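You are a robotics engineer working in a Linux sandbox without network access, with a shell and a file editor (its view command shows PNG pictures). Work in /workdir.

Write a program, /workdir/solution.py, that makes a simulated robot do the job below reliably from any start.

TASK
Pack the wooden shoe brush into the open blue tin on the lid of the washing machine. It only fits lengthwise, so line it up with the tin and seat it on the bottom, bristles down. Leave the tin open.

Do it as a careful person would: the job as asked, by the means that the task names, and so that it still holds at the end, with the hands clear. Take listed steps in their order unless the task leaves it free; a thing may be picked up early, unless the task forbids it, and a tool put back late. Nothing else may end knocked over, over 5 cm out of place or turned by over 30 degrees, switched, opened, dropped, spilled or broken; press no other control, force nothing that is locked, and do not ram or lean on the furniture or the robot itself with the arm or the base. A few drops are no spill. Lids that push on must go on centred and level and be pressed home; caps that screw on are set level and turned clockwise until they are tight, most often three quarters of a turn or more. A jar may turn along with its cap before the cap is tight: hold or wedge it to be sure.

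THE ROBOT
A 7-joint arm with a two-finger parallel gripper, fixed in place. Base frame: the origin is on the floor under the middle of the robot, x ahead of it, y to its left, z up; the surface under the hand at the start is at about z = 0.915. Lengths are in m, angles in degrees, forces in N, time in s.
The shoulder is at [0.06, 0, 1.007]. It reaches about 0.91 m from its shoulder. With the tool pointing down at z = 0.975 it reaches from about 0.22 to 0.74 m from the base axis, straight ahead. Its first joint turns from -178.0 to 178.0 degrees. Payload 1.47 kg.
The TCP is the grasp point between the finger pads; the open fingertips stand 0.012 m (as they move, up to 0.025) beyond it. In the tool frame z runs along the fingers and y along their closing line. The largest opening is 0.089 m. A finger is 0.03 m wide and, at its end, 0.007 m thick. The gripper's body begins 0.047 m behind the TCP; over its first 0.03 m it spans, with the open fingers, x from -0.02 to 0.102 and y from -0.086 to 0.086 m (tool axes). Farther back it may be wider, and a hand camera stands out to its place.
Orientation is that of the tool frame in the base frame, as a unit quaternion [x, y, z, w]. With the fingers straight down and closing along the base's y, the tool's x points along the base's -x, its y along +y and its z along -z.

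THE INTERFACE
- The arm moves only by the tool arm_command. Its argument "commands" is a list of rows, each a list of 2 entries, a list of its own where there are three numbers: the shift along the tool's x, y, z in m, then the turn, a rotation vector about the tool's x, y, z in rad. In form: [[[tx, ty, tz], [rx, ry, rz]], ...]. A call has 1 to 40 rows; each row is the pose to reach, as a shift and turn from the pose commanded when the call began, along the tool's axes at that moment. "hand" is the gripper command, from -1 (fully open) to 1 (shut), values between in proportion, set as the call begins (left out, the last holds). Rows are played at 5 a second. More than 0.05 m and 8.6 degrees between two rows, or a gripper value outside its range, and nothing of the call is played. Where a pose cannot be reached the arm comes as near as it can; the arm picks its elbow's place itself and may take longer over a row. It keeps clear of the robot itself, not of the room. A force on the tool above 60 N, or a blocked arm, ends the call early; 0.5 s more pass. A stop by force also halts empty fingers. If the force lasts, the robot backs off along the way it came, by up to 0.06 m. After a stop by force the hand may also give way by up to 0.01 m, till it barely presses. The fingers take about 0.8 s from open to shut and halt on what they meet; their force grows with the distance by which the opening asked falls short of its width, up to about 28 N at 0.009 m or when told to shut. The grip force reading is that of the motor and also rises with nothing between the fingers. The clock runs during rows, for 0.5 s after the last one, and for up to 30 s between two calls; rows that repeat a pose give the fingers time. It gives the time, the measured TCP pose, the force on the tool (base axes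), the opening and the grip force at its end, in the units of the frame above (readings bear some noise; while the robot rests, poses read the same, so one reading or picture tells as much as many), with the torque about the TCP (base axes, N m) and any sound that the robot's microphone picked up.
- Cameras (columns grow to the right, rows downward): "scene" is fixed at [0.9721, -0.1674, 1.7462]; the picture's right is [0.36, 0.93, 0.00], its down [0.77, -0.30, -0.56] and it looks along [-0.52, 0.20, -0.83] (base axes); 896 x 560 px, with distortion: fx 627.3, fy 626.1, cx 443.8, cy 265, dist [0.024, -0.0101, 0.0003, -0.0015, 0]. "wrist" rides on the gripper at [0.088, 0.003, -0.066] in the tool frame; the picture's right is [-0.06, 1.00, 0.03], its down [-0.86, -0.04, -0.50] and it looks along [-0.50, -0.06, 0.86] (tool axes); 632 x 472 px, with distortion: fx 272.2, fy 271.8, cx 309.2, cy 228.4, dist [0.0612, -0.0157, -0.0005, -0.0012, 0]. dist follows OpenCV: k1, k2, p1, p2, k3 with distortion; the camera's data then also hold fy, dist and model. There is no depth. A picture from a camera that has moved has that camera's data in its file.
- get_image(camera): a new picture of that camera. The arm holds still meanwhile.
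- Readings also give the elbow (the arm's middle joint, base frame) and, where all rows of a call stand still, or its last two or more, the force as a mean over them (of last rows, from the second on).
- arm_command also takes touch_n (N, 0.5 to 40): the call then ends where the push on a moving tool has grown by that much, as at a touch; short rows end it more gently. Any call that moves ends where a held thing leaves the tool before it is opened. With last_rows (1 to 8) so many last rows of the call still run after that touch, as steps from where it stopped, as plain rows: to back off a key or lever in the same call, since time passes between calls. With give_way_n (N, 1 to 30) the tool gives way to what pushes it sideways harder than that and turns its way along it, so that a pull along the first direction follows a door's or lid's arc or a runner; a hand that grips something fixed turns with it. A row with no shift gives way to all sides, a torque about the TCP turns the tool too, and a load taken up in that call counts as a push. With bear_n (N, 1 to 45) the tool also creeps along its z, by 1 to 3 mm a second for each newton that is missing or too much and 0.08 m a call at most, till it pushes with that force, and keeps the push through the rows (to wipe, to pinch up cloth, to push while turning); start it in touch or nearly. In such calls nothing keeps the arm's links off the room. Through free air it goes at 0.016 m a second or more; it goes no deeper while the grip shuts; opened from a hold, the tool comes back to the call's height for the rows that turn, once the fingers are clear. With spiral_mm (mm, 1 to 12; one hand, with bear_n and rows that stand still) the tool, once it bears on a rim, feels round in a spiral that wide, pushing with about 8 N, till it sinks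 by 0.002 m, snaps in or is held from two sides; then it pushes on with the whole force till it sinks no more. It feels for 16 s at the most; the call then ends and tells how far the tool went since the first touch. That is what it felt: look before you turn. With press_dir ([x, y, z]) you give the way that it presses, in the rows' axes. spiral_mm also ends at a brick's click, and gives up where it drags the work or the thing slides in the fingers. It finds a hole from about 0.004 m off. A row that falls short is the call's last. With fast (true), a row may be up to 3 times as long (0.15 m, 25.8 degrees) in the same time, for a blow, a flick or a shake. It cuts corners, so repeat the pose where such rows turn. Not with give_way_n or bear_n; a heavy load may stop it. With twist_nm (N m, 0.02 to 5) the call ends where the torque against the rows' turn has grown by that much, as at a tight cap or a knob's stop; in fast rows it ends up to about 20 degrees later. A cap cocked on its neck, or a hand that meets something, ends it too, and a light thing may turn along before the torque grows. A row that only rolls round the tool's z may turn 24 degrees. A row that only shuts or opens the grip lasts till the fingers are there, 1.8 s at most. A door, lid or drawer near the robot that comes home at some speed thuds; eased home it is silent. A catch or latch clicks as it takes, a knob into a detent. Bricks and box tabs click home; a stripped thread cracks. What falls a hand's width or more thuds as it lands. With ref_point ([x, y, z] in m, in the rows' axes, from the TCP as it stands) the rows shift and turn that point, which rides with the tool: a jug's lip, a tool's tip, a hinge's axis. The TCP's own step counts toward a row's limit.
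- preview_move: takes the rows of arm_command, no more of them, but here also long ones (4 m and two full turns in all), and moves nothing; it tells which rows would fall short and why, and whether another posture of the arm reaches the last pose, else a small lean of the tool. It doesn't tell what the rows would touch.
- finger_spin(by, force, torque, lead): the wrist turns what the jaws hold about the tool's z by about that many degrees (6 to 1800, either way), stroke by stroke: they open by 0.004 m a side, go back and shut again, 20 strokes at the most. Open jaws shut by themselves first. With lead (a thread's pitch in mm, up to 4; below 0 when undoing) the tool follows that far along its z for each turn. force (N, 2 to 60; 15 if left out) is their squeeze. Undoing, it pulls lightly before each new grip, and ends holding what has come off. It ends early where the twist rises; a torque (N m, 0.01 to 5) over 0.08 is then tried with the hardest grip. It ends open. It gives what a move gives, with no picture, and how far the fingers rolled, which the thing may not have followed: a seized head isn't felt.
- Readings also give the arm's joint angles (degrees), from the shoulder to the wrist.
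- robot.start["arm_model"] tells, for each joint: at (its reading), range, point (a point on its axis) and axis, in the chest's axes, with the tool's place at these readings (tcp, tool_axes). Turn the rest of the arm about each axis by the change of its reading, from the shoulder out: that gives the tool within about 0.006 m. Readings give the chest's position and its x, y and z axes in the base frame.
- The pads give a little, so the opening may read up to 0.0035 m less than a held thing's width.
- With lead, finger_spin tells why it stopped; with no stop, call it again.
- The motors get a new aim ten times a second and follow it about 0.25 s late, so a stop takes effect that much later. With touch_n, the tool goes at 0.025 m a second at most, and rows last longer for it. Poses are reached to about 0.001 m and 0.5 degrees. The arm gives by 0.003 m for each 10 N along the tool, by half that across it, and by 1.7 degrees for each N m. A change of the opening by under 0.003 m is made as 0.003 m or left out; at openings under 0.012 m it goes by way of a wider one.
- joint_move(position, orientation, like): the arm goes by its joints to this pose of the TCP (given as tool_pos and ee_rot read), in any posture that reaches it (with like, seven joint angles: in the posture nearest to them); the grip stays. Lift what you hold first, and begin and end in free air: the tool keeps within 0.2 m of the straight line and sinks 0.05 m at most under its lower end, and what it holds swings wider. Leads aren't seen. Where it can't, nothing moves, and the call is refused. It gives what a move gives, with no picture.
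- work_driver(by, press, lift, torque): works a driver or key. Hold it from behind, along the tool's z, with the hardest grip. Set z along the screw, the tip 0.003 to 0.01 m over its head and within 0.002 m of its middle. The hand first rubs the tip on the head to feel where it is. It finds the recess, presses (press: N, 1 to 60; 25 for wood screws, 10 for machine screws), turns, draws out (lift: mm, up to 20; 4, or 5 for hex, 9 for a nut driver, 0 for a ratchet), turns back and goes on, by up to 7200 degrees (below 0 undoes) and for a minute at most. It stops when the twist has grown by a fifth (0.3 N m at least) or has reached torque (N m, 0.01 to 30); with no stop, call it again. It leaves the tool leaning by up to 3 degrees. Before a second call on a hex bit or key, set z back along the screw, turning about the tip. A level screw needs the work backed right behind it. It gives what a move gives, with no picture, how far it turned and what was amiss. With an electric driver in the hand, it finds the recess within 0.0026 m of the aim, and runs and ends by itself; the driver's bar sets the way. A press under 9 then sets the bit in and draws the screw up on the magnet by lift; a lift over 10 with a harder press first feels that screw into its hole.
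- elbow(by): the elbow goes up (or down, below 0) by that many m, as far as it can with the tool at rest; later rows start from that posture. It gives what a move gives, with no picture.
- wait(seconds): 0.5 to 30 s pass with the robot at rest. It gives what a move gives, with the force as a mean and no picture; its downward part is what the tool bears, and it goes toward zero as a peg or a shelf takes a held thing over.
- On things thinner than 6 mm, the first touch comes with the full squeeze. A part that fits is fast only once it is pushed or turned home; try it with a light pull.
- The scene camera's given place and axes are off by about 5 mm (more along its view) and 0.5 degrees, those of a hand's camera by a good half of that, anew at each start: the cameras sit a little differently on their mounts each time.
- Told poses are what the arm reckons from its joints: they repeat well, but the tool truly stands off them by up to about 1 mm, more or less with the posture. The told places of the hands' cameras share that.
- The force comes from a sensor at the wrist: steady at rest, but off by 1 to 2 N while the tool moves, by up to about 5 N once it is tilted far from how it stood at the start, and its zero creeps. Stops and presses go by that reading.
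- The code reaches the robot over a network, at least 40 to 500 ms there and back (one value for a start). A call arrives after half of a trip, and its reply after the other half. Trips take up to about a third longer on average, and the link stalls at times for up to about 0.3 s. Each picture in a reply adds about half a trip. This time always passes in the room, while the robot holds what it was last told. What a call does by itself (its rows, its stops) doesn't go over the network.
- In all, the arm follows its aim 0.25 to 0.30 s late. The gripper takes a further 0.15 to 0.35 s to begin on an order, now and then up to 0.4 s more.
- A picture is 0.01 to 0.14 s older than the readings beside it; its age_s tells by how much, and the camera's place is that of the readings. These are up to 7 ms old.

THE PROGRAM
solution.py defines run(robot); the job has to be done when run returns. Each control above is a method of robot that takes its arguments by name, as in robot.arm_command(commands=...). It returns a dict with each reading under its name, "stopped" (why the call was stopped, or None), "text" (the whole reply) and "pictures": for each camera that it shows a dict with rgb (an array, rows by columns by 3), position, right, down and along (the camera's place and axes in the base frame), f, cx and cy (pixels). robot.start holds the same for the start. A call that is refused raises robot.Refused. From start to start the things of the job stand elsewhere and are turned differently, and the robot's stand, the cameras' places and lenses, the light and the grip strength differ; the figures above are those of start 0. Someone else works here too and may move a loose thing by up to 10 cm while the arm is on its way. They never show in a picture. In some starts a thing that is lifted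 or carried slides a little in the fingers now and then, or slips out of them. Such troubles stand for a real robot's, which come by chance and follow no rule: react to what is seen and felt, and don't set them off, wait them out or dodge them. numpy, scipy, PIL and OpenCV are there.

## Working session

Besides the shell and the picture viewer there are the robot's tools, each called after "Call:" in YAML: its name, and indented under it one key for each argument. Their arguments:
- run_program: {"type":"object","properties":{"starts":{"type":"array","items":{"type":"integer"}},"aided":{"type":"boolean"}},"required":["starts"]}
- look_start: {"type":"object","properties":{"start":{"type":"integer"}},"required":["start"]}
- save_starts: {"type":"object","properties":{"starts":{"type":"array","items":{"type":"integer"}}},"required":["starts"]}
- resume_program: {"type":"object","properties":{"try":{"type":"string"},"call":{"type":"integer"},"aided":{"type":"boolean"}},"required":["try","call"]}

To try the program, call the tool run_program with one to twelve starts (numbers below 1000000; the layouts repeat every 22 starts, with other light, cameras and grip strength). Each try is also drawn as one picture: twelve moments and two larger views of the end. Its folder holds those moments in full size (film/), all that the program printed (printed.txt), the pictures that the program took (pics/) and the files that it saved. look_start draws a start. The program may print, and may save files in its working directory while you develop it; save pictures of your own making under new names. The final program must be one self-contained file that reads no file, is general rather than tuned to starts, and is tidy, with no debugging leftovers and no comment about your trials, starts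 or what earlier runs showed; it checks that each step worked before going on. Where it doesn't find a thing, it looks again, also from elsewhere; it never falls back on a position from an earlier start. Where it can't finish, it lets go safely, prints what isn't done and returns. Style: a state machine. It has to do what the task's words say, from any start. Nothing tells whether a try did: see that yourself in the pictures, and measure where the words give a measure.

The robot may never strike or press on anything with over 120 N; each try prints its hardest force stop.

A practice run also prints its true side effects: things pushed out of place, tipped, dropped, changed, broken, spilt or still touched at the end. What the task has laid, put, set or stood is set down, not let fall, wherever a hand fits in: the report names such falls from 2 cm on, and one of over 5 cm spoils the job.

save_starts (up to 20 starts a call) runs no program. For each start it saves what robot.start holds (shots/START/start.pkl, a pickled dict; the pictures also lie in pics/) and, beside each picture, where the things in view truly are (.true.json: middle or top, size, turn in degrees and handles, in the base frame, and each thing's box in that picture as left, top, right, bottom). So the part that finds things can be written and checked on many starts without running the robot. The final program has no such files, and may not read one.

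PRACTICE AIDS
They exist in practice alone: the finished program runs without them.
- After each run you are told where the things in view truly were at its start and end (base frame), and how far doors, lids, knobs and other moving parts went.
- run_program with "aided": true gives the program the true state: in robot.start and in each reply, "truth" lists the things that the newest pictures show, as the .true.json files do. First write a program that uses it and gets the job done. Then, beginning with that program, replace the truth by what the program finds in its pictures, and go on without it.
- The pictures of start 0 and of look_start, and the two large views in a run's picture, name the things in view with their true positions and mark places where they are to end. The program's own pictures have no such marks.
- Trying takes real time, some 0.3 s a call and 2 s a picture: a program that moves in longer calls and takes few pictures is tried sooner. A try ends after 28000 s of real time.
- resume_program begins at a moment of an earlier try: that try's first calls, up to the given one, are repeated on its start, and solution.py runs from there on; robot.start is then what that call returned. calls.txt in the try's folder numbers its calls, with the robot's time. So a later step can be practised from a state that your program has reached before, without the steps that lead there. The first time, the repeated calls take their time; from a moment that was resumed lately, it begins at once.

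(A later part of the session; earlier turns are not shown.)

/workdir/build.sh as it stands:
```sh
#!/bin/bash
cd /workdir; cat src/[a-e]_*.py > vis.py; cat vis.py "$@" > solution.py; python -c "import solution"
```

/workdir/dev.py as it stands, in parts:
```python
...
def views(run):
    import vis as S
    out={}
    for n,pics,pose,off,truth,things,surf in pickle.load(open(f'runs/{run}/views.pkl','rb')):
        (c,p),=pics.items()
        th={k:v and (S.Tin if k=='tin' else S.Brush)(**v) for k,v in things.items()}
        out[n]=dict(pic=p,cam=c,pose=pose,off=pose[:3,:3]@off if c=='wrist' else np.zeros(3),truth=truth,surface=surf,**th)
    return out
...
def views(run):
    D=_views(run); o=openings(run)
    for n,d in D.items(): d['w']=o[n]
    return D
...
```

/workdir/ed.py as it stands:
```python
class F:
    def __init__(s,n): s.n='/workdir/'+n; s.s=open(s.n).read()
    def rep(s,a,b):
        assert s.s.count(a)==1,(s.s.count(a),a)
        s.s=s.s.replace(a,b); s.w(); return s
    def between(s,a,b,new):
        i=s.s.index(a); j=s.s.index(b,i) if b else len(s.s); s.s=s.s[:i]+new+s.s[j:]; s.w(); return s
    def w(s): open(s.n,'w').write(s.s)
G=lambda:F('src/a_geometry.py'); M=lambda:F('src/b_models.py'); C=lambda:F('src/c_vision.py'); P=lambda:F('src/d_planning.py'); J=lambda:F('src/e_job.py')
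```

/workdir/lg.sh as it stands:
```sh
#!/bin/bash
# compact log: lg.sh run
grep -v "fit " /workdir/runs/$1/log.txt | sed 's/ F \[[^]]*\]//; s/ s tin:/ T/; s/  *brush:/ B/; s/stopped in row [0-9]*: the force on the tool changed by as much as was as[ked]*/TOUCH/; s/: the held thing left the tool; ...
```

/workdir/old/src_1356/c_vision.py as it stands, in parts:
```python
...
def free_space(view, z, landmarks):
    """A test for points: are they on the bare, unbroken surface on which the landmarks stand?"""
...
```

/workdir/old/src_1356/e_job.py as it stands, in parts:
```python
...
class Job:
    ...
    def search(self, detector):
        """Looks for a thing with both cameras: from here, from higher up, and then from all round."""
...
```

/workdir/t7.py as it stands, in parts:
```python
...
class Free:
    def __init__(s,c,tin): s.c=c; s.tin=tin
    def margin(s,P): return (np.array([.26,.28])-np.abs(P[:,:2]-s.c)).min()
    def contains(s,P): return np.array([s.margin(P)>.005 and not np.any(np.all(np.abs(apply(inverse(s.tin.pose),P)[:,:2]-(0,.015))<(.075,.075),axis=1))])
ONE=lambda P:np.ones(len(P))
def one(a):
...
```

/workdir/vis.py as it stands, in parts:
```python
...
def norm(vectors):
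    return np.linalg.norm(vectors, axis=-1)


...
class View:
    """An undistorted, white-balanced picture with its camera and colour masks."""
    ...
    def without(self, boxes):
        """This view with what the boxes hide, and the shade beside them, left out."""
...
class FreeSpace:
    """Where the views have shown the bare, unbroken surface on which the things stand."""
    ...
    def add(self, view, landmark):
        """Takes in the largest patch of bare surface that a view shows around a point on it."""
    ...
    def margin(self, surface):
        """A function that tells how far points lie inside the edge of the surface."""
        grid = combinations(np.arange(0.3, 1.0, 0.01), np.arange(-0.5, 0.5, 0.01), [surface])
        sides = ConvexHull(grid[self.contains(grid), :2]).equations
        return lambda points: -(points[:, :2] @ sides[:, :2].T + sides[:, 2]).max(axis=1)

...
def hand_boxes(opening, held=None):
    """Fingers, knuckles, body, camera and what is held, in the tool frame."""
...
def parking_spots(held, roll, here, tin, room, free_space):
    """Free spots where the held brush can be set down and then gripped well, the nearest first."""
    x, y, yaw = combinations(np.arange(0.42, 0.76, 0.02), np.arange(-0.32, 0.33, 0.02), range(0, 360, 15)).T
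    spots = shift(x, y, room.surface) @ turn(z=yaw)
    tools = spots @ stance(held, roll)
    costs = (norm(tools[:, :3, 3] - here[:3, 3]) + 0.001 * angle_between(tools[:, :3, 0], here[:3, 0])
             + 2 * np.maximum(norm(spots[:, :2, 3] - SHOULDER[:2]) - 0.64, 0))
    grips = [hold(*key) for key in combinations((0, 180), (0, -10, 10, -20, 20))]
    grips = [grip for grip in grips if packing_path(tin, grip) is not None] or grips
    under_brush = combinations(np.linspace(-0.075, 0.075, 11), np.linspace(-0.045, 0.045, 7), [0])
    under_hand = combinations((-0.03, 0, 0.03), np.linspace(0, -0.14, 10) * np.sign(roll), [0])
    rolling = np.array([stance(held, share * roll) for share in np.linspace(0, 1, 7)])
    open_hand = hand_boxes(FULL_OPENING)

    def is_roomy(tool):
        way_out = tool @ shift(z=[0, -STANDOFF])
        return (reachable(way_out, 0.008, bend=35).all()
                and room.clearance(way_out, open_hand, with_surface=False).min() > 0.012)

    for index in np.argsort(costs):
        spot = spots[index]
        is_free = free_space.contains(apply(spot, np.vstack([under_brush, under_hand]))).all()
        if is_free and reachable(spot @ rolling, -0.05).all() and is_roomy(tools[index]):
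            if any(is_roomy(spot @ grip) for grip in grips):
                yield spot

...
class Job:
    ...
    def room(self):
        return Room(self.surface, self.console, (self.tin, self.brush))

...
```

```bash
cd /workdir && ./lg.sh 028_start11 | awk '$1+0>=236 && $1+0<=246' | cut -c1-150; python - <<'EOF'
import re
last=None; st=None; prev=[]
for l in open('/workdir/runs/028_start9/log.txt'):
    if l.startswith('STATE'): st=l.split()[1]
    m=re.search(r's tin:\[([^\]]*)\]',l)
    s=re.sub(r' F \[[^\]]*\]','',l.strip()).replace(',','')[:190]
    if m:
        p=[float(x) for x in m.group(1).split(',')]
        if last and abs(p[0]-last[0])+abs(p[1]-last[1])>.002: print(st,*prev[-2:],s,sep='\n')
        last=p
    if ' j [' in l: prev.append(s)
EOF
```

```text
236 t458 2r {hand: 1.0} [0.6908 -0.2839 0.9749 y45.8 t8.0] w 0.0344 B[0.693 -0.285] z0.924 y-134.0 t177 T[0.485 -0.21] z0.924 y-2.0 t0
237 t460 5r  [0.6900 -0.2841 1.0063 y45.7 t7.8] w 0.0344 B[0.692 -0.285] z0.955 y-134.0 t177 T[0.485 -0.21] z0.924 y-2.0 t0
239 t464 6r  [0.7006 -0.2800 1.0266 y14.5 t29.3] w 0.0344 B[0.698 -0.293] z0.962 y-168.0 t151 T[0.485 -0.21] z0.924 y-2.0 t0
240 t466 6r  [0.6916 -0.2903 1.0106 y-3.8 t48.2] w 0.0 stopped in row 4 SLIP B[0.618 -0.53] z-0.007 y62.0 t55 T[0.485 -0.21] z0.924 y-2.0 t0
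241 t467 2r {hand: 1.0} [0.6915 -0.2904 1.0104 y-3.8 t48.1] w 0.0 B[0.605 -0.528] z-0.009 y76.0 t56 T[0.485 -0.21] z0.924 y-2.0 t0
242 t470 9r {touch_n: 8} [0.6913 -0.2904 1.0542 y-3.8 t48.1] w 0.0 B[0.605 -0.528] z-0.009 y76.0 t56 T[0.485 -0.21] z0.924 y-2.0 t0
243 t473 10r  [0.4346 -0.2475 1.1336 y-33.4 t30.3] w 0.0 B[0.605 -0.528] z-0.009 y76.0 t56 T[0.485 -0.21] z0.924 y-2.0 t0
244 t476 2r {hand: -1.0} [0.4350 -0.2475 1.1335 y-33.5 t30.2] w 0.0888 B[0.605 -0.528] z-0.009 y76.0 t56 T[0.485 -0.21] z0.924 y-2.0 t0
246 t478 5r  [0.4283 -0.1214 1.1341 y-18.1 t29.8] w 0.0888 B[0.605 -0.528] z-0.009 y76.0 t56 T[0.485 -0.21] z0.924 y-2.0 t0
lift
49 t74 5r  [0.6644 -0.1056 1.0065 yaw -64.4 tilt 0.3] w 0.0422 j [-8 29 -2 72 1 80 54]   brush:[0.665 -0.106] z0.958 y116.0 t0 s tin:[0.572 -0.228] z0.931 y-44.0 t0
50 t76 7r  [0.6998 -0.1752 1.0062 yaw -107.2 tilt 0.1] w 0.0422 j [-11 46 -10 45 7 90 89]   brush:[0.699 -0.176] z0.953 y73.0 t0 s tin:[0.572 -0.228] z0.931 y-44.0 t0
51 t79 10r  [0.6926 -0.2017 1.0053 yaw -171.1 tilt 0.6] w 0.0422 j [-10 48 -19 42 14 92 148]   brush:[0.691 -0.202] z0.952 y9.0 t0 s tin:[0.568 -0.228] z0.931 y-43.0 t0
lift
51 t79 10r  [0.6926 -0.2017 1.0053 yaw -171.1 tilt 0.6] w 0.0422 j [-10 48 -19 42 14 92 148]   brush:[0.691 -0.202] z0.952 y9.0 t0 s tin:[0.568 -0.228] z0.931 y-43.0 t0
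52 t80 2r {'hand': -0.35} [0.6927 -0.2016 1.0054 yaw -171.1 tilt 0.6] w 0.0599 j [-10 48 -19 42 14 92 148]   brush:[0.68 -0.159] z0.931 y-1.0 t90 s tin:[0.568 -0.228] z0.931 y-43.0 t0
53 t82 3r  [0.6725 -0.1954 1.0458 yaw -171.1 tilt 0.5] w 0.0599 j [-9 42 -20 45 14 95 148]   brush:[0.68 -0.159] z0.931 y-1.0 t90 s tin:[0.562 -0.224] z0.931 y-40.0 t0
lift
203 t345 5r  [0.7353 -0.2451 1.0063 yaw -1.7 tilt 10.1] w 0.0422 j [-21 52 -1 36 4 82 -20]   brush:[0.727 -0.245] z0.957 y178.0 t0 s tin:[0.562 -0.224] z0.931 y-40.0 t0
204 t347 7r  [0.7350 -0.1747 1.0030 yaw -48.6 tilt 6.6] w 0.0422 j [-9 51 -10 38 4 87 33]   brush:[0.729 -0.168] z0.947 y131.0 t2 s tin:[0.562 -0.224] z0.931 y-40.0 t0
205 t349 7r  [0.6990 -0.2156 1.0056 yaw -95.3 tilt 10.0] w 0.0422 j [-6 46 -20 47 5 86 75]   brush:[0.7 -0.209] z0.945 y85.0 t6 s tin:[0.561 -0.225] z0.931 y-40.0 t0
```

```bash
cd /workdir && cat > /tmp/e.py <<'EOF'
from ed import *
P().rep('''    """Free spots where the held brush can be set down and then gripped well, the nearest first."""
''','''    """Free spots where the held brush can be set down and then gripped well, first those near by and off the edges."""
''').rep('''    costs = (norm(tools[:, :3, 3] - here[:3, 3])''','''    to_edge = free_space.margin(room.surface)(spots[:, :3, 3] + 0.1 * tools[:, :3, 2])
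    costs = (norm(tools[:, :3, 3] - here[:3, 3])''').rep('''SHOULDER[:2]) - 0.64, 0))''','''SHOULDER[:2]) - 0.64, 0) + 3 * np.maximum(0.13 - to_edge, 0))''')
F('t7.py').rep("    def margin(s,P): return (","    def margin(s,P):\n        if np.ndim(P)==0: return lambda P:(np.array([.26,.28])-np.abs(P[:,:2]-s.c)).min(axis=1)\n        return (")
EOF
PYTHONPATH=.:$PYTHONPATH python /tmp/e.py && ./build.sh hook.py && python t10.py 6 1 | cut -c1-120; python t7.py 8 | head -3 | cut -c1-150; cat > /tmp/q.py <<'EOF'
from vis import *
import pickle,glob
for r in ['028_start11','028_start6','028_start9']:
    V=pickle.load(open(f'runs/{r}/views.pkl','rb'))
    lid=[t for v in V for t in v[4] or [] if t['name']=='washer lid'][0]
    F=FreeSpace(); z=V[8][6]; tin=V[8][5]['tin']['pose'][:3,3]
    for v in [V[0]]+V[2:5]:
        cam=list(v[1])[0]; view=View(v[1]['wrist'],v[2][:3,:3]@v[3]).without(v[2]@hand_boxes(.089)[:6]) if cam=='wrist' else View(v[1][cam]); F.add(view,tin)
    m=F.margin(z); c=np.array([*lid['centre'][:2],z])
    print(r,lid['centre'],lid['size'],m(c+np.array([[.2,0,0],[-.2,0,0],[0,.2,0],[0,-.2,0]])).round(2))
EOF
PYTHONPATH=.:$PYTHONPATH python /tmp/q.py
```

```text
Counter({'ok': 125, 'FAIL spot': 3, 'flat': 2, 'drag': 2})
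FAIL spot  2/0 [0.74 0.05] 22 90 (0, -5, np.float64(0.0), 0, 0) op 0.089 StopIteration()
FAIL spot  2/1 [ 0.748 -0.053] 121 90 (180, 10, np.float64(-0.012), 0, 10) op 0.066 StopIteration()
FAIL spot  2/3 [ 0.833 -0.021] 51 90 (0, -20, np.float64(-0.012), -6, -10) op 0.089 StopIteration()
drag  4/5 [ 0.585 -0.043] 37 3.1s
drag 14/3 [ 0.769 -0.025] 101 4.7s
Counter({'direct': 136, 'park': 18, 'direct-edge': 11, 'direct-high': 5, 'park-high': 3, 'direct-edge-high': 1, 'direct-narrow': 1, 'park-high-narrow-
direct-edge  9/1 [ 0.579 -0.038] 128 0 (180, 0, np.float64(0.0), 0, 0) op 0.089 n4 margin 0.042 of 0.121 0.4s
direct-edge  9/3 [ 0.569 -0.016] 117 0 (180, 0, np.float64(0.0), 0, 0) op 0.089 n4 margin 0.042 of 0.120 0.4sTraceback (most recent call last):
  File "/tmp/q.py", line 10, in <module>
    print(r,lid['centre'],lid['size'],m(c+np.array([[.2,0,0],[-.2,0,0],[0,.2,0],[0,-.2,0]])).round(2))
                          ~~~^^^^^^^^
KeyError: 'size'
```

```bash
cd /workdir && sed -i "s/,lid\['size'\]//" /tmp/q.py && PYTHONPATH=.:$PYTHONPATH python /tmp/q.py; python t7.py 8 | grep "edge" | cut -c1-140 | head -12; sed -n 41,60p t7.py | cut -c1-260
```

```text
028_start11 [0.644, -0.118, 0.919] [0.07 0.06 0.05 0.06]
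028_start6 [0.65, -0.043, 0.929] [0.05 0.07 0.06 0.06]
028_start9 [0.708, -0.136, 0.925] [-0.09  0.07  0.03  0.03]
Counter({'direct': 136, 'park': 18, 'direct-edge': 11, 'direct-high': 5, 'park-high': 3, 'direct-edge-high': 1, 'direct-narrow': 1, 'park-hi
direct-edge  9/1 [ 0.579 -0.038] 128 0 (180, 0, np.float64(0.0), 0, 0) op 0.089 n4 margin 0.042 of 0.121 0.4s
direct-edge  9/3 [ 0.569 -0.016] 117 0 (180, 0, np.float64(0.0), 0, 0) op 0.089 n4 margin 0.042 of 0.120 0.4s
direct-edge  9/5 [0.555 0.021] 128 0 (180, 0, np.float64(-0.0), 0, 0) op 0.089 n5 margin 0.042 of 0.101 0.5s
direct-edge  9/7 [ 0.569 -0.019] 109 0 (180, 5, np.float64(0.0), 0, 0) op 0.089 n6 margin 0.042 of 0.119 0.6s
direct-edge 12/0 [0.698 0.164] -151 0 (180, 5, np.float64(0.0), 0, 0) op 0.089 n5 margin 0.048 of 0.124 0.6s
direct-edge 12/1 [0.648 0.225] -152 0 (180, 0, np.float64(0.0), 0, 0) op 0.089 n4 margin 0.048 of 0.065 0.7s
direct-edge 12/4 [0.622 0.219] -143 0 (180, 0, np.float64(0.0), 0, 0) op 0.089 n4 margin 0.048 of 0.071 0.8s
direct-edge 12/5 [0.65  0.221] -142 0 (180, 0, np.float64(0.0), 0, 0) op 0.089 n4 margin 0.048 of 0.068 1.0s
direct-edge 12/6 [0.747 0.142] -143 0 (180, 10, np.float64(0.0), 0, 0) op 0.089 n4 margin 0.048 of 0.132 0.8s
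direct-edge 12/7 [0.712 0.095] -157 0 (180, 5, np.float64(-0.0), 0, 0) op 0.089 n7 margin 0.048 of 0.133 0.7s
direct-edge 14/5 [0.769 0.06 ] -79 0 (0, -5, np.float64(-0.012), 12, 0) op 0.089 n3 margin 0.040 of 0.070 1.0s
        kind='approach'; plan_route(here,tool@shift(z=-STANDOFF),room,hand_boxes(op),ONE)
        grip=hold(*d[:3]); held=Brush(inverse(grip),fb.lying); up=within_reach(shift(z=.035)@tool); room=Room(z,con,[tin]); path=packing_path(tin,grip)
        if path is None:
            kind='park'; goal=within_reach(shift(z=.035)@next(parking_spots(held,0,up,tin,room,F))@stance(held,0))
        else: goal=path[0]; kind='direct'
        r=plan_route(up,goal,room,hand_boxes(.042,held),lambda P:1+300*(P[:,2]-z)**2+300*np.maximum(.075-(np.array([.26,.28])-np.abs(P[:,:2]-F.c)).min(1),0)); o+=f'n{len(r)}'; L=line([up,*r],.01,3)[:,:3,3]
        m=F.margin(L); m0=F.margin(L[[0,-1]])
        if m<min(m0-.015,.08): kind+='-edge'; o+=f' margin {m:.3f} of {m0:.3f}'
        if L[:,2].max()>z+.15: kind+='-high'; o+=f' h {L[:,2].max()-z:.2f}'
        if fb.lying: kind+='-side'
        if op<.08: kind+='-narrow'
        if time.time()-t0>5: kind+='-slow'
        return kind,o+f' {time.time()-t0:.1f}s'
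    except (Trouble,StopIteration) as e: return 'FAIL '+kind,o+repr(e)
if __name__=='__main__':
    with Pool(2) as p: R=p.map(one,[(i,k) for i in range(22) for k in range(int(sys.argv[1]))],4)
    print(Counter(k for k,_ in R))
    for k,o in sorted(R):
        if k not in('direct','park'): print(k,o)
```

```bash
cd /workdir && ./build.sh && awk 'length>120{print FILENAME": "FNR": "length}' solution.py; ./build.sh hook.py
```

```text
(no output)
```

Call:
run_program:
  starts: [150,151,152,153,154,155,156,157,158,159,160,161]

```text
start 150: the program ran to its end; ended at 83 s after 48 calls; force stops 0; side effects: none; picture: runs/029_start150/film.png
truly, at the start (base frame, m): shoe brush middle [0.899, 0.036, 0.956], turned -47.0 degrees; laces tin top [0.603, -0.145, 0.938], turned 165.0 degrees; laces tin lid middle [0.588, -0.205, 1.043], turned to 110.0 degrees (shut 0.0, open 110.0); laces tin middle [0.603, -0.145, 0.966], turned 165.0 degrees; washer lid middle [0.693, -0.102, 0.931], turned to -0.0 degrees (shut 0.0, open 100.0)
truly, at the end (base frame, m): shoe brush middle [0.603, -0.148, 0.96], turned -14.0 degrees; laces tin top [0.603, -0.145, 0.938], turned 165.0 degrees; laces tin lid middle [0.588, -0.205, 1.043], turned to 110.0 degrees (shut 0.0, open 110.0); laces tin middle [0.603, -0.145, 0.966], turned 165.0 degrees; washer lid middle [0.693, -0.102, 0.931], turned to -0.0 degrees (shut 0.0, open 100.0); open polish tin middle [0.788, -0.082, 0.943], turned -4.0 degrees
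truly, parts that move: laces tin lid turns from 0 (shut) to 110 (open) degrees: 110 at the start, 110 to 110 on the way, 110 at the end; washer lid turns from 0 (shut) to 100 (open) degrees: -0 at the start, -0 to -0 on the way, -0 at the end; washer load size knob turns from 0 (shut) to 120 (open) degrees: 60 at the start, 60 to 60 on the way, 60 at the end; washer temperature knob turns from 0 (shut) to 120 (open) degrees: 0 at the start, 0 to 0 on the way, 0 at the end; washer cycle dial turns from 0 (shut) to 275 (open) degrees: 0 at the start, 0 to 0 on the way, 0 at the end; washer start button slides from 0 (shut) to 4 (open) mm: -0 at the start, -0 to -0 on the way, -0 at the end
Done: the brush lies in the open tin, bristles down.
T B A G L C park B A G L C align insert release verify t=83

start 151: the program ran to its end; ended at 55 s after 37 calls; force stops 0; side effects: none; picture: runs/029_start151/film.png
truly, at the start (base frame, m): shoe brush middle [0.698, 0.003, 0.956], turned -88.0 degrees; laces tin top [0.438, -0.029, 0.938], turned 173.0 degrees; laces tin lid middle [0.431, -0.091, 1.043], turned to 110.0 degrees (shut 0.0, open 110.0); laces tin middle [0.438, -0.029, 0.966], turned 173.0 degrees; washer lid middle [0.641, -0.04, 0.931], turned to -0.0 degrees (shut 0.0, open 100.0)
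truly, at the end (base frame, m): shoe brush middle [0.438, -0.033, 0.96], turned -6.0 degrees; laces tin top [0.439, -0.028, 0.938], turned 173.0 degrees; laces tin lid middle [0.432, -0.09, 1.043], turned to 110.0 degrees (shut 0.0, open 110.0); laces tin middle [0.439, -0.028, 0.966], turned 173.0 degrees; washer lid middle [0.641, -0.04, 0.931], turned to -0.0 degrees (shut 0.0, open 100.0)
truly, parts that move: laces tin lid turns from 0 (shut) to 110 (open) degrees: 110 at the start, 110 to 110 on the way, 110 at the end; washer lid turns from 0 (shut) to 100 (open) degrees: -0 at the start, -0 to -0 on the way, -0 at the end; washer load size knob turns from 0 (shut) to 120 (open) degrees: 60 at the start, 60 to 60 on the way, 60 at the end; washer temperature knob turns from 0 (shut) to 120 (open) degrees: 0 at the start, 0 to 0 on the way, 0 at the end
Done: the brush lies in the open tin, bristles down.
T B inspect A G L C align insert release verify t=55

start 152: the program ran to its end; ended at 89 s after 41 calls; force stops 0; side effects: none; picture: runs/029_start152/film.png
truly, at the start (base frame, m): shoe brush middle [0.733, 0.005, 0.945], turned 131.0 degrees; laces tin top [0.53, -0.078, 0.927], turned 59.0 degrees; laces tin lid middle [0.477, -0.046, 1.032], turned to 110.0 degrees (shut 0.0, open 110.0)
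truly, at the end (base frame, m): shoe brush middle [0.526, -0.076, 0.949], turned -121.0 degrees; laces tin top [0.531, -0.079, 0.927], turned 59.0 degrees; laces tin lid middle [0.478, -0.047, 1.032], turned to 110.0 degrees (shut 0.0, open 110.0); laces tin middle [0.531, -0.079, 0.955], turned 59.0 degrees; washer lid middle [0.722, -0.12, 0.92], turned to -0.0 degrees (shut 0.0, open 100.0)
truly, parts that move: laces tin lid turns from 0 (shut) to 110 (open) degrees: 110 at the start, 110 to 110 on the way, 110 at the end; washer lid turns from 0 (shut) to 100 (open) degrees: -0 at the start, -0 to -0 on the way, -0 at the end
Done: the brush lies in the open tin, bristles down.
T B A G B A G L C align insert release verify t=88

start 153: the program ran to its end; ended at 58 s after 32 calls; force stops 0; side effects: none; picture: runs/029_start153/film.png
truly, at the start (base frame, m): shoe brush middle [0.77, 0.112, 0.949], turned -45.0 degrees; laces tin top [0.517, 0.112, 0.931], turned 64.0 degrees; laces tin lid middle [0.461, 0.14, 1.035], turned to 110.0 degrees (shut 0.0, open 110.0); laces tin middle [0.517, 0.112, 0.959], turned 64.0 degrees; washer lid middle [0.704, -0.081, 0.923], turned to -0.0 degrees (shut 0.0, open 100.0)
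truly, at the end (base frame, m): shoe brush middle [0.513, 0.113, 0.953], turned 63.0 degrees; laces tin top [0.517, 0.112, 0.931], turned 64.0 degrees; laces tin lid middle [0.462, 0.139, 1.035], turned to 110.0 degrees (shut 0.0, open 110.0); laces tin middle [0.517, 0.112, 0.959], turned 64.0 degrees; washer lid middle [0.704, -0.081, 0.923], turned to -0.0 degrees (shut 0.0, open 100.0)
truly, parts that move: laces tin lid turns from 0 (shut) to 110 (open) degrees: 110 at the start, 110 to 110 on the way, 110 at the end; washer lid turns from 0 (shut) to 100 (open) degrees: -0 at the start, -0 to -0 on the way, -0 at the end; washer temperature knob turns from 0 (shut) to 120 (open) degrees: 0 at the start, 0 to 0 on the way, 0 at the end
Done: the brush lies in the open tin, bristles down.
T B A G L C align insert release verify t=58

start 154: the program ran to its end; ended at 50 s after 32 calls; force stops 0; side effects: none; picture: runs/029_start154/film.png
truly, at the start (base frame, m): shoe brush middle [0.786, -0.002, 0.949], turned 153.0 degrees; laces tin top [0.466, -0.114, 0.931], turned 138.0 degrees; laces tin lid middle [0.425, -0.16, 1.036], turned to 110.0 degrees (shut 0.0, open 110.0); laces tin middle [0.466, -0.114, 0.959], turned 138.0 degrees; washer lid middle [0.669, -0.061, 0.924], turned to -0.0 degrees (shut 0.0, open 100.0); lint bin lid middle [0.179, -0.455, 1.195], turned to -0.0 degrees (shut 0.0, open 88.0)
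truly, at the end (base frame, m): shoe brush middle [0.464, -0.116, 0.953], turned 138.0 degrees; laces tin top [0.467, -0.113, 0.931], turned 138.0 degrees; laces tin lid middle [0.425, -0.159, 1.036], turned to 110.0 degrees (shut 0.0, open 110.0); laces tin middle [0.467, -0.113, 0.959], turned 138.0 degrees; washer lid middle [0.669, -0.061, 0.924], turned to -0.0 degrees (shut 0.0, open 100.0); open polish tin middle [0.757, -0.26, 0.936], turned -1.0 degrees; lint bin lid middle [0.179, -0.455, 1.195], turned to -0.0 degrees (shut 0.0, open 88.0)
truly, parts that move: laces tin lid turns from 0 (shut) to 110 (open) degrees: 110 at the start, 110 to 110 on the way, 110 at the end; washer lid turns from 0 (shut) to 100 (open) degrees: -0 at the start, -0 to -0 on the way, -0 at the end; lint bin lid turns from 0 (shut) to 88 (open) degrees: -0 at the start, -0 to -0 on the way, -0 at the end; washer cycle dial turns from 0 (shut) to 275 (open) degrees: 0 at the start, 0 to 0 on the way, 0 at the end; washer load size knob turns from 0 (shut) to 120 (open) degrees: 60 at the start, 60 to 60 on the way, 60 at the end; washer start button slides from 0 (shut) to 4 (open) mm: -0 at the start, -0 to -0 on the way, -0 at the end
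Done: the brush lies in the open tin, bristles down.
T B A G L C align insert release verify t=50

start 155: the program ran to its end; ended at 118 s after 67 calls; force stops 0; side effects: none; picture: runs/029_start155/film.png
truly, at the start (base frame, m): shoe brush middle [0.856, 0.119, 0.956], turned -144.0 degrees; laces tin top [0.547, 0.142, 0.938], turned 137.0 degrees; laces tin lid middle [0.505, 0.096, 1.042], turned to 110.0 degrees (shut 0.0, open 110.0); laces tin middle [0.547, 0.142, 0.966], turned 137.0 degrees; washer lid middle [0.666, -0.035, 0.93], turned to -0.0 degrees (shut 0.0, open 100.0)
truly, at the end (base frame, m): shoe brush middle [0.546, 0.141, 0.96], turned 138.0 degrees; laces tin top [0.547, 0.142, 0.938], turned 138.0 degrees; laces tin lid middle [0.505, 0.096, 1.042], turned to 110.0 degrees (shut 0.0, open 110.0); laces tin middle [0.547, 0.142, 0.966], turned 138.0 degrees; washer lid middle [0.666, -0.035, 0.93], turned to -0.0 degrees (shut 0.0, open 100.0); open polish tin middle [0.759, -0.005, 0.943], turned 0.0 degrees
truly, parts that move: laces tin lid turns from 0 (shut) to 110 (open) degrees: 110 at the start, 110 to 110 on the way, 110 at the end; washer lid turns from 0 (shut) to 100 (open) degrees: -0 at the start, -0 to -0 on the way, -0 at the end; washer load size knob turns from 0 (shut) to 120 (open) degrees: 60 at the start, 60 to 60 on the way, 60 at the end; washer temperature knob turns from 0 (shut) to 120 (open) degrees: 0 at the start, 0 to 0 on the way, 0 at the end; washer cycle dial turns from 0 (shut) to 275 (open) degrees: 0 at the start, 0 to 0 on the way, 0 at the end; washer start button slides from 0 (shut) to 4 (open) mm: -0 at the start, -0 to -0 on the way, -0 at the end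; dryer timer dial turns from 0 (shut) to 280 (open) degrees: -0 at the start, -0 to -0 on the way, -0 at the end
Done: the brush lies in the open tin, bristles down.
T B A G L C park B A G L !Slipped R T B A G L C align insert release verify t=118

start 156: the program ran to its end; ended at 130 s after 91 calls; force stops 0; side effects: none; picture: runs/029_start156/film.png
truly, at the start (base frame, m): shoe brush middle [0.791, 0.026, 0.944], turned -8.0 degrees; laces tin top [0.63, -0.105, 0.926], turned 176.0 degrees; laces tin lid middle [0.626, -0.167, 1.031], turned to 110.0 degrees (shut 0.0, open 110.0); laces tin middle [0.63, -0.105, 0.954], turned 176.0 degrees
truly, at the end (base frame, m): shoe brush middle [0.631, -0.109, 0.948], turned -5.0 degrees; laces tin top [0.63, -0.105, 0.926], turned 176.0 degrees; laces tin lid middle [0.627, -0.167, 1.031], turned to 110.0 degrees (shut 0.0, open 110.0); laces tin middle [0.63, -0.105, 0.954], turned 176.0 degrees; washer lid middle [0.706, -0.129, 0.919], turned to -0.0 degrees (shut 0.0, open 100.0); open polish tin middle [0.798, -0.14, 0.931], turned -5.0 degrees
truly, parts that move: laces tin lid turns from 0 (shut) to 110 (open) degrees: 110 at the start, 110 to 110 on the way, 110 at the end; washer lid turns from 0 (shut) to 100 (open) degrees: -0 at the start, -0 to -0 on the way, -0 at the end
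Done: the brush lies in the open tin, bristles down.
T B A G L C !Slipped R T B A G L !Slipped R T B inspect A G L C !Slipped R T B A G L C align insert release verify t=130

start 157: the program ran to its end; ended at 59 s after 34 calls; force stops 0; side effects: none; picture: runs/029_start157/film.png
truly, at the start (base frame, m): shoe brush middle [0.789, 0.117, 0.947], turned 46.0 degrees; laces tin top [0.542, -0.025, 0.929], turned -41.0 degrees; laces tin lid middle [0.582, 0.022, 1.034], turned to 110.0 degrees (shut 0.0, open 110.0); laces tin middle [0.542, -0.025, 0.957], turned -41.0 degrees; lint bin lid middle [0.236, -0.472, 1.193], turned to -0.0 degrees (shut 0.0, open 88.0)
truly, at the end (base frame, m): shoe brush middle [0.543, -0.022, 0.951], turned -41.0 degrees; laces tin top [0.541, -0.025, 0.929], turned -41.0 degrees; laces tin lid middle [0.582, 0.022, 1.034], turned to 110.0 degrees (shut 0.0, open 110.0); laces tin middle [0.541, -0.025, 0.957], turned -41.0 degrees; washer lid middle [0.72, -0.072, 0.922], turned to -0.0 degrees (shut 0.0, open 100.0); open polish tin middle [0.813, -0.107, 0.934], turned -1.0 degrees
truly, parts that move: laces tin lid turns from 0 (shut) to 110 (open) degrees: 110 at the start, 110 to 110 on the way, 110 at the end; lint bin lid turns from 0 (shut) to 88 (open) degrees: -0 at the start, -0 to -0 on the way, -0 at the end; washer lid turns from 0 (shut) to 100 (open) degrees: -0 at the start, -0 to -0 on the way, -0 at the end; washer temperature knob turns from 0 (shut) to 120 (open) degrees: 0 at the start, 0 to 0 on the way, 0 at the end; washer load size knob turns from 0 (shut) to 120 (open) degrees: 60 at the start, 60 to 60 on the way, 60 at the end; washer cycle dial turns from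 0 (shut) to 275 (open) degrees: 0 at the start, 0 to 0 on the way, 0 at the end; washer start button slides from 0 (shut) to 4 (open) mm: -0 at the start, -0 to -0 on the way, -0 at the end
Done: the brush lies in the open tin, bristles down.
T B A G L C align insert release verify t=59

start 158: the program ran to its end; ended at 66 s after 43 calls; force stops 0; side effects: none; picture: runs/029_start158/film.png
truly, at the start (base frame, m): shoe brush middle [0.686, 0.12, 0.939], turned -127.0 degrees
truly, at the end (base frame, m): shoe brush middle [0.532, 0.026, 0.943], turned 137.0 degrees; laces tin top [0.533, 0.029, 0.921], turned 137.0 degrees; laces tin lid middle [0.491, -0.017, 1.026], turned to 110.0 degrees (shut 0.0, open 110.0); laces tin middle [0.533, 0.029, 0.949], turned 137.0 degrees; washer lid middle [0.665, -0.002, 0.913], turned to -0.0 degrees (shut 0.0, open 100.0); open polish tin middle [0.762, -0.048, 0.926], turned 5.0 degrees
truly, parts that move: laces tin lid turns from 0 (shut) to 110 (open) degrees: 110 at the start, 110 to 110 on the way, 110 at the end; washer lid turns from 0 (shut) to 100 (open) degrees: -0 at the start, -0 to -0 on the way, -0 at the end; washer load size knob turns from 0 (shut) to 120 (open) degrees: 60 at the start, 60 to 60 on the way, 60 at the end; washer cycle dial turns from 0 (shut) to 275 (open) degrees: 0 at the start, 0 to 0 on the way, 0 at the end; washer start button slides from 0 (shut) to 4 (open) mm: -0 at the start, -0 to -0 on the way, -0 at the end
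Done: the brush lies in the open tin, bristles down.
T B A B A G L C align insert align insert release verify t=66

start 159: the program ran to its end; ended at 54 s after 33 calls; force stops 0; side effects: none; picture: runs/029_start159/film.png
truly, at the start (base frame, m): shoe brush middle [0.786, 0.175, 0.946], turned 28.0 degrees; laces tin top [0.582, -0.086, 0.928], turned 77.0 degrees
truly, at the end (base frame, m): shoe brush middle [0.579, -0.084, 0.95], turned 76.0 degrees; laces tin top [0.582, -0.086, 0.928], turned 77.0 degrees; laces tin lid middle [0.522, -0.072, 1.033], turned to 110.0 degrees (shut 0.0, open 110.0); laces tin middle [0.582, -0.086, 0.956], turned 77.0 degrees; washer lid middle [0.703, -0.025, 0.921], turned to -0.0 degrees (shut 0.0, open 100.0); open polish tin middle [0.798, -0.076, 0.934], turned 2.0 degrees
truly, parts that move: laces tin lid turns from 0 (shut) to 110 (open) degrees: 110 at the start, 110 to 110 on the way, 110 at the end; washer lid turns from 0 (shut) to 100 (open) degrees: -0 at the start, -0 to -0 on the way, -0 at the end; washer cycle dial turns from 0 (shut) to 275 (open) degrees: 0 at the start, 0 to 0 on the way, 0 at the end
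Done: the brush lies in the open tin, bristles down.
T B A G L C align insert release verify t=54

start 160: the program ran to its end; ended at 55 s after 34 calls; force stops 0; side effects: none; picture: runs/029_start160/film.png
truly, at the start (base frame, m): shoe brush middle [0.723, 0.155, 0.954], turned -152.0 degrees; laces tin top [0.528, 0.054, 0.936], turned 92.0 degrees; laces tin lid middle [0.466, 0.052, 1.041], turned to 110.0 degrees (shut 0.0, open 110.0); laces tin middle [0.528, 0.054, 0.964], turned 92.0 degrees
truly, at the end (base frame, m): shoe brush middle [0.525, 0.055, 0.958], turned -89.0 degrees; laces tin top [0.529, 0.054, 0.936], turned 92.0 degrees; laces tin lid middle [0.467, 0.052, 1.041], turned to 110.0 degrees (shut 0.0, open 110.0); laces tin middle [0.529, 0.054, 0.964], turned 92.0 degrees; washer lid middle [0.65, -0.043, 0.929], turned to -0.0 degrees (shut 0.0, open 100.0); open polish tin middle [0.742, -0.017, 0.941], turned 1.0 degrees
truly, parts that move: laces tin lid turns from 0 (shut) to 110 (open) degrees: 110 at the start, 110 to 110 on the way, 110 at the end; washer lid turns from 0 (shut) to 100 (open) degrees: -0 at the start, -0 to -0 on the way, -0 at the end; washer load size knob turns from 0 (shut) to 120 (open) degrees: 60 at the start, 60 to 60 on the way, 60 at the end; washer cycle dial turns from 0 (shut) to 275 (open) degrees: 0 at the start, 0 to 0 on the way, 0 at the end
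Done: the brush lies in the open tin, bristles down.
T B A G L C align C align insert release verify t=54

start 161: the program ran to its end; ended at 148 s after 93 calls; force stops 0; side effects: none; picture: runs/029_start161/film.png
truly, at the start (base frame, m): shoe brush middle [0.681, 0.145, 0.951], turned -131.0 degrees; laces tin lid middle [0.455, -0.179, 1.038], turned to 110.0 degrees (shut 0.0, open 110.0); lint bin lid middle [0.239, -0.44, 1.197], turned to -0.0 degrees (shut 0.0, open 88.0); laces tin middle [0.506, -0.144, 0.961], turned 124.0 degrees
truly, at the end (base frame, m): shoe brush middle [0.502, -0.146, 0.955], turned 125.0 degrees; laces tin top [0.506, -0.144, 0.933], turned 124.0 degrees; laces tin lid middle [0.455, -0.179, 1.038], turned to 110.0 degrees (shut 0.0, open 110.0); laces tin middle [0.506, -0.144, 0.961], turned 124.0 degrees; washer lid middle [0.702, -0.016, 0.926], turned to -0.0 degrees (shut 0.0, open 100.0); lint bin lid middle [0.239, -0.44, 1.197], turned to -0.0 degrees (shut 0.0, open 88.0); open polish tin middle [0.802, -0.2, 0.938], turned 2.0 degrees
truly, parts that move: laces tin lid turns from 0 (shut) to 110 (open) degrees: 110 at the start, 110 to 110 on the way, 110 at the end; lint bin lid turns from 0 (shut) to 88 (open) degrees: -0 at the start, -0 to -0 on the way, -0 at the end; washer lid turns from 0 (shut) to 100 (open) degrees: -0 at the start, -0 to -0 on the way, -0 at the end; washer load size knob turns from 0 (shut) to 120 (open) degrees: 60 at the start, 60 to 60 on the way, 60 at the end; washer cycle dial turns from 0 (shut) to 275 (open) degrees: 0 at the start, 0 to 0 on the way, 0 at the end; washer start button slides from 0 (shut) to 4 (open) mm: -0 at the start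, -0 to -0 on the way, -0 at the end
Done: the brush lies in the open tin, bristles down.
T B A G L C !Slipped R T B A G L !Slipped R T B A G L C !Slipped R T B inspect A G L C align insert release verify t=148
```

```bash
cd /workdir && awk '/STATE align/{p=1} /STATE release/{p=0} p' runs/029_start158/log.txt | grep -v " pic \|=>" | sed 's/ j \[[^]]*\]//; s/, .scale.*//; s/stopped in row \([0-9]*\).*/TOUCH \1/; s/^ *//; s/{.lying.*//;s/{.scale.*//' | tr -d "'," | cut -c1-130; grep Fingert runs/029_start158/log.txt | cut -c1-100; ./lg.sh 029_start152 | sed -n '/^grasp/,/^align/p' | cut -c1-70
```

```text
STATE align
fit Brush [0.5341 0.0308 1.0010 yaw 138.2 tilt 4.1] sup 0.65 cov 0.97 
fit Tin [0.5325 0.0294 0.9179 yaw 138.0 tilt 0.0] sup 0.97 cov 0.94 
STATE insert
27 t38 1r  [0.5337 0.0343 1.0479 yaw -42.1 tilt 8.5] w 0.042 F [0.5 -0.1 -0.9]  
28 t42 36r {touch_n: 3} [0.5335 0.0324 1.0105 yaw -41.2 tilt 9.9] w 0.042 F [0.3 0.5 -0.8] TOUCH 17
29 t43 2r {hand: 1.0} [0.5334 0.0326 1.0107 yaw -41.2 tilt 9.9] w 0.042 F [0.3 0.5 -1.2]  
fit Brush [0.5330 0.0263 0.9650 yaw 138.1 tilt 6.3] sup 0.83 cov 0.96 
31 t45 8r  [0.5336 0.0345 1.0482 yaw -42.0 tilt 8.5] w 0.042 F [0.4 0.3 -1.0]  
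STATE align
fit Brush [0.5343 0.0295 1.0020 yaw 137.6 tilt 3.9] sup 0.64 cov 0.94 
fit Tin [0.5332 0.0286 0.9178 yaw 137.7 tilt 0.0] sup 0.96 cov 0.94 
STATE insert
33 t46 1r  [0.5322 0.0352 1.0463 yaw -41.5 tilt 9.5] w 0.042 F [0.5 0.3 -0.5]  
34 t53 35r {touch_n: 3} [0.5315 0.0334 0.9723 yaw -40.9 tilt 14.9] w 0.042 F [0.1 0.6 0.1] TOUCH 33
35 t54 2r {hand: 1.0} [0.5318 0.0333 0.9726 yaw -40.8 tilt 15.0] w 0.042 F [0.5 0.1 0.5]  
fit Brush [0.5283 0.0232 0.9274 yaw 137.3 tilt 12.0] sup 0.85 cov 0.99 
     fit Fingertips [0.2871 0.3583 1.2215 yaw -179.8 tilt 0.2] sup 0.97 cov 0.76 {'opening': 0.0888}
grasp
14 t31 15r {touch_n: 4} [0.7321 0.0075 0.9786 y-49.0 t4.9] w 0.0887 TO
16 t34 6r  [0.7280 0.0112 1.0343 y-48.5 t5.0] w 0.0887  
find_brush
17 t37 8r  [0.6720 0.0049 1.1341 y0.3 t30.3] w 0.0887  
approach
19 t41 8r  [0.7200 -0.0488 1.0334 y-47.9 t5.0] w 0.0887  
20 t42 2r {hand: -1.0} [0.7200 -0.0487 1.0337 y-47.8 t5.0] w 0.0887  
grasp
22 t47 15r {touch_n: 4} [0.7228 -0.0519 0.9740 y-48.1 t4.9] w 0.0887  
24 t50 2r {hand: 1.0} [0.7229 -0.0520 0.9744 y-48.1 t5.0] w 0.042  
lift
25 t52 5r  [0.7229 -0.0515 1.0090 y-48.1 t4.9] w 0.042  
carry
27 t58 16r  [0.6296 -0.1053 1.0336 y58.5 t5.8] w 0.042  
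28 t60 3r  [0.5946 -0.1050 1.0590 y58.4 t6.1] w 0.042  
29 t62 4r  [0.5346 -0.0818 1.0553 y58.9 t5.9] w 0.042  
align
```

```bash
cd /workdir && ./lg.sh 029_start152 | sed -n '/^align/,$p' | cut -c1-90; ./build.sh && md5sum solution.py && grep -n "#" solution.py | cut -c1-150; grep -n "print(\|open(\|pickle\|truth" solution.py; tail -5 solution.py; wc -l solution.py
```

```text
align
insert
31 t64 2r  [0.5335 -0.0807 1.0595 y58.2 t4.9] w 0.042  
32 t72 36r {touch_n: 3} [0.5321 -0.0812 0.9857 y57.6 t12.0] w 0.042 TOUCH 
33 t73 2r {hand: 1.0} [0.5321 -0.0812 0.9857 y57.6 t12.0] w 0.042  
release
35 t76 2r {hand: -0.06} [0.5324 -0.0811 0.9872 y57.7 t11.9] w 0.0473  
36 t80 16r  [0.5327 -0.0818 1.0576 y58.4 t5.1] w 0.0473  
verify
38 t84 9r  [0.5251 -0.0699 1.0822 y8.7 t22.3] w 0.0473  
39 t86 3r  [0.4707 -0.0683 1.1347 y-9.9 t30.0] w 0.0473  
40 t88 2r {hand: -1.0} [0.4712 -0.0681 1.1349 y-9.8 t29.9] w 0.0887  
4fbd81d3639b1d09fc973d4cf4614db0  solution.py
32:# ---------------------------------------------------------------- geometry
171:# ---------------------------------------------------------------- shapes of the things
195:    lying: int = 0  # its roll within its frame: 0 on its bristles, 90 or -90 on a side, 180 on its back
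197:    taper: float = 0.0  # one end is rounder than the other
318:# ---------------------------------------------------------------- vision
606:    warmth = cv2.GaussianBlur(view.rgb[..., 0] - view.rgb[..., 2], (0, 0), 1.5)  # the shade in the tin is bluish
689:# ---------------------------------------------------------------- the arm's reach and bulk
781:# ---------------------------------------------------------------- planning
785:SEAT = 0.0035  # so far off the middle of the tin, toward the hinge, the fingers have room beside the brush
786:TIPPING_ROLL = 58  # set down with this roll, the brush settles on its next face
977:# ---------------------------------------------------------------- the robot
1034:# ---------------------------------------------------------------- the job
1049:        self.brush = None  # where it lies
1050:        self.tumbled = False  # whether it lies in, on or against the tin
1051:        self.held = None  # the brush in the tool frame, while it is gripped
1052:        self.askew = False  # whether the fingers have caught it across its edges
1074:    # ---- states
1289:    # ---- moving
1338:    # ---- looking
1276:        print("Done: the brush lies in the open tin, bristles down.")
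1287:        print(f"Not done: the brush is not known to be seated in the tin, because {reason}.")
        return upright and on_bottom and self.tin.surrounds(brush.middle())


def run(robot):
    Job(robot).run()
1416 solution.py
```

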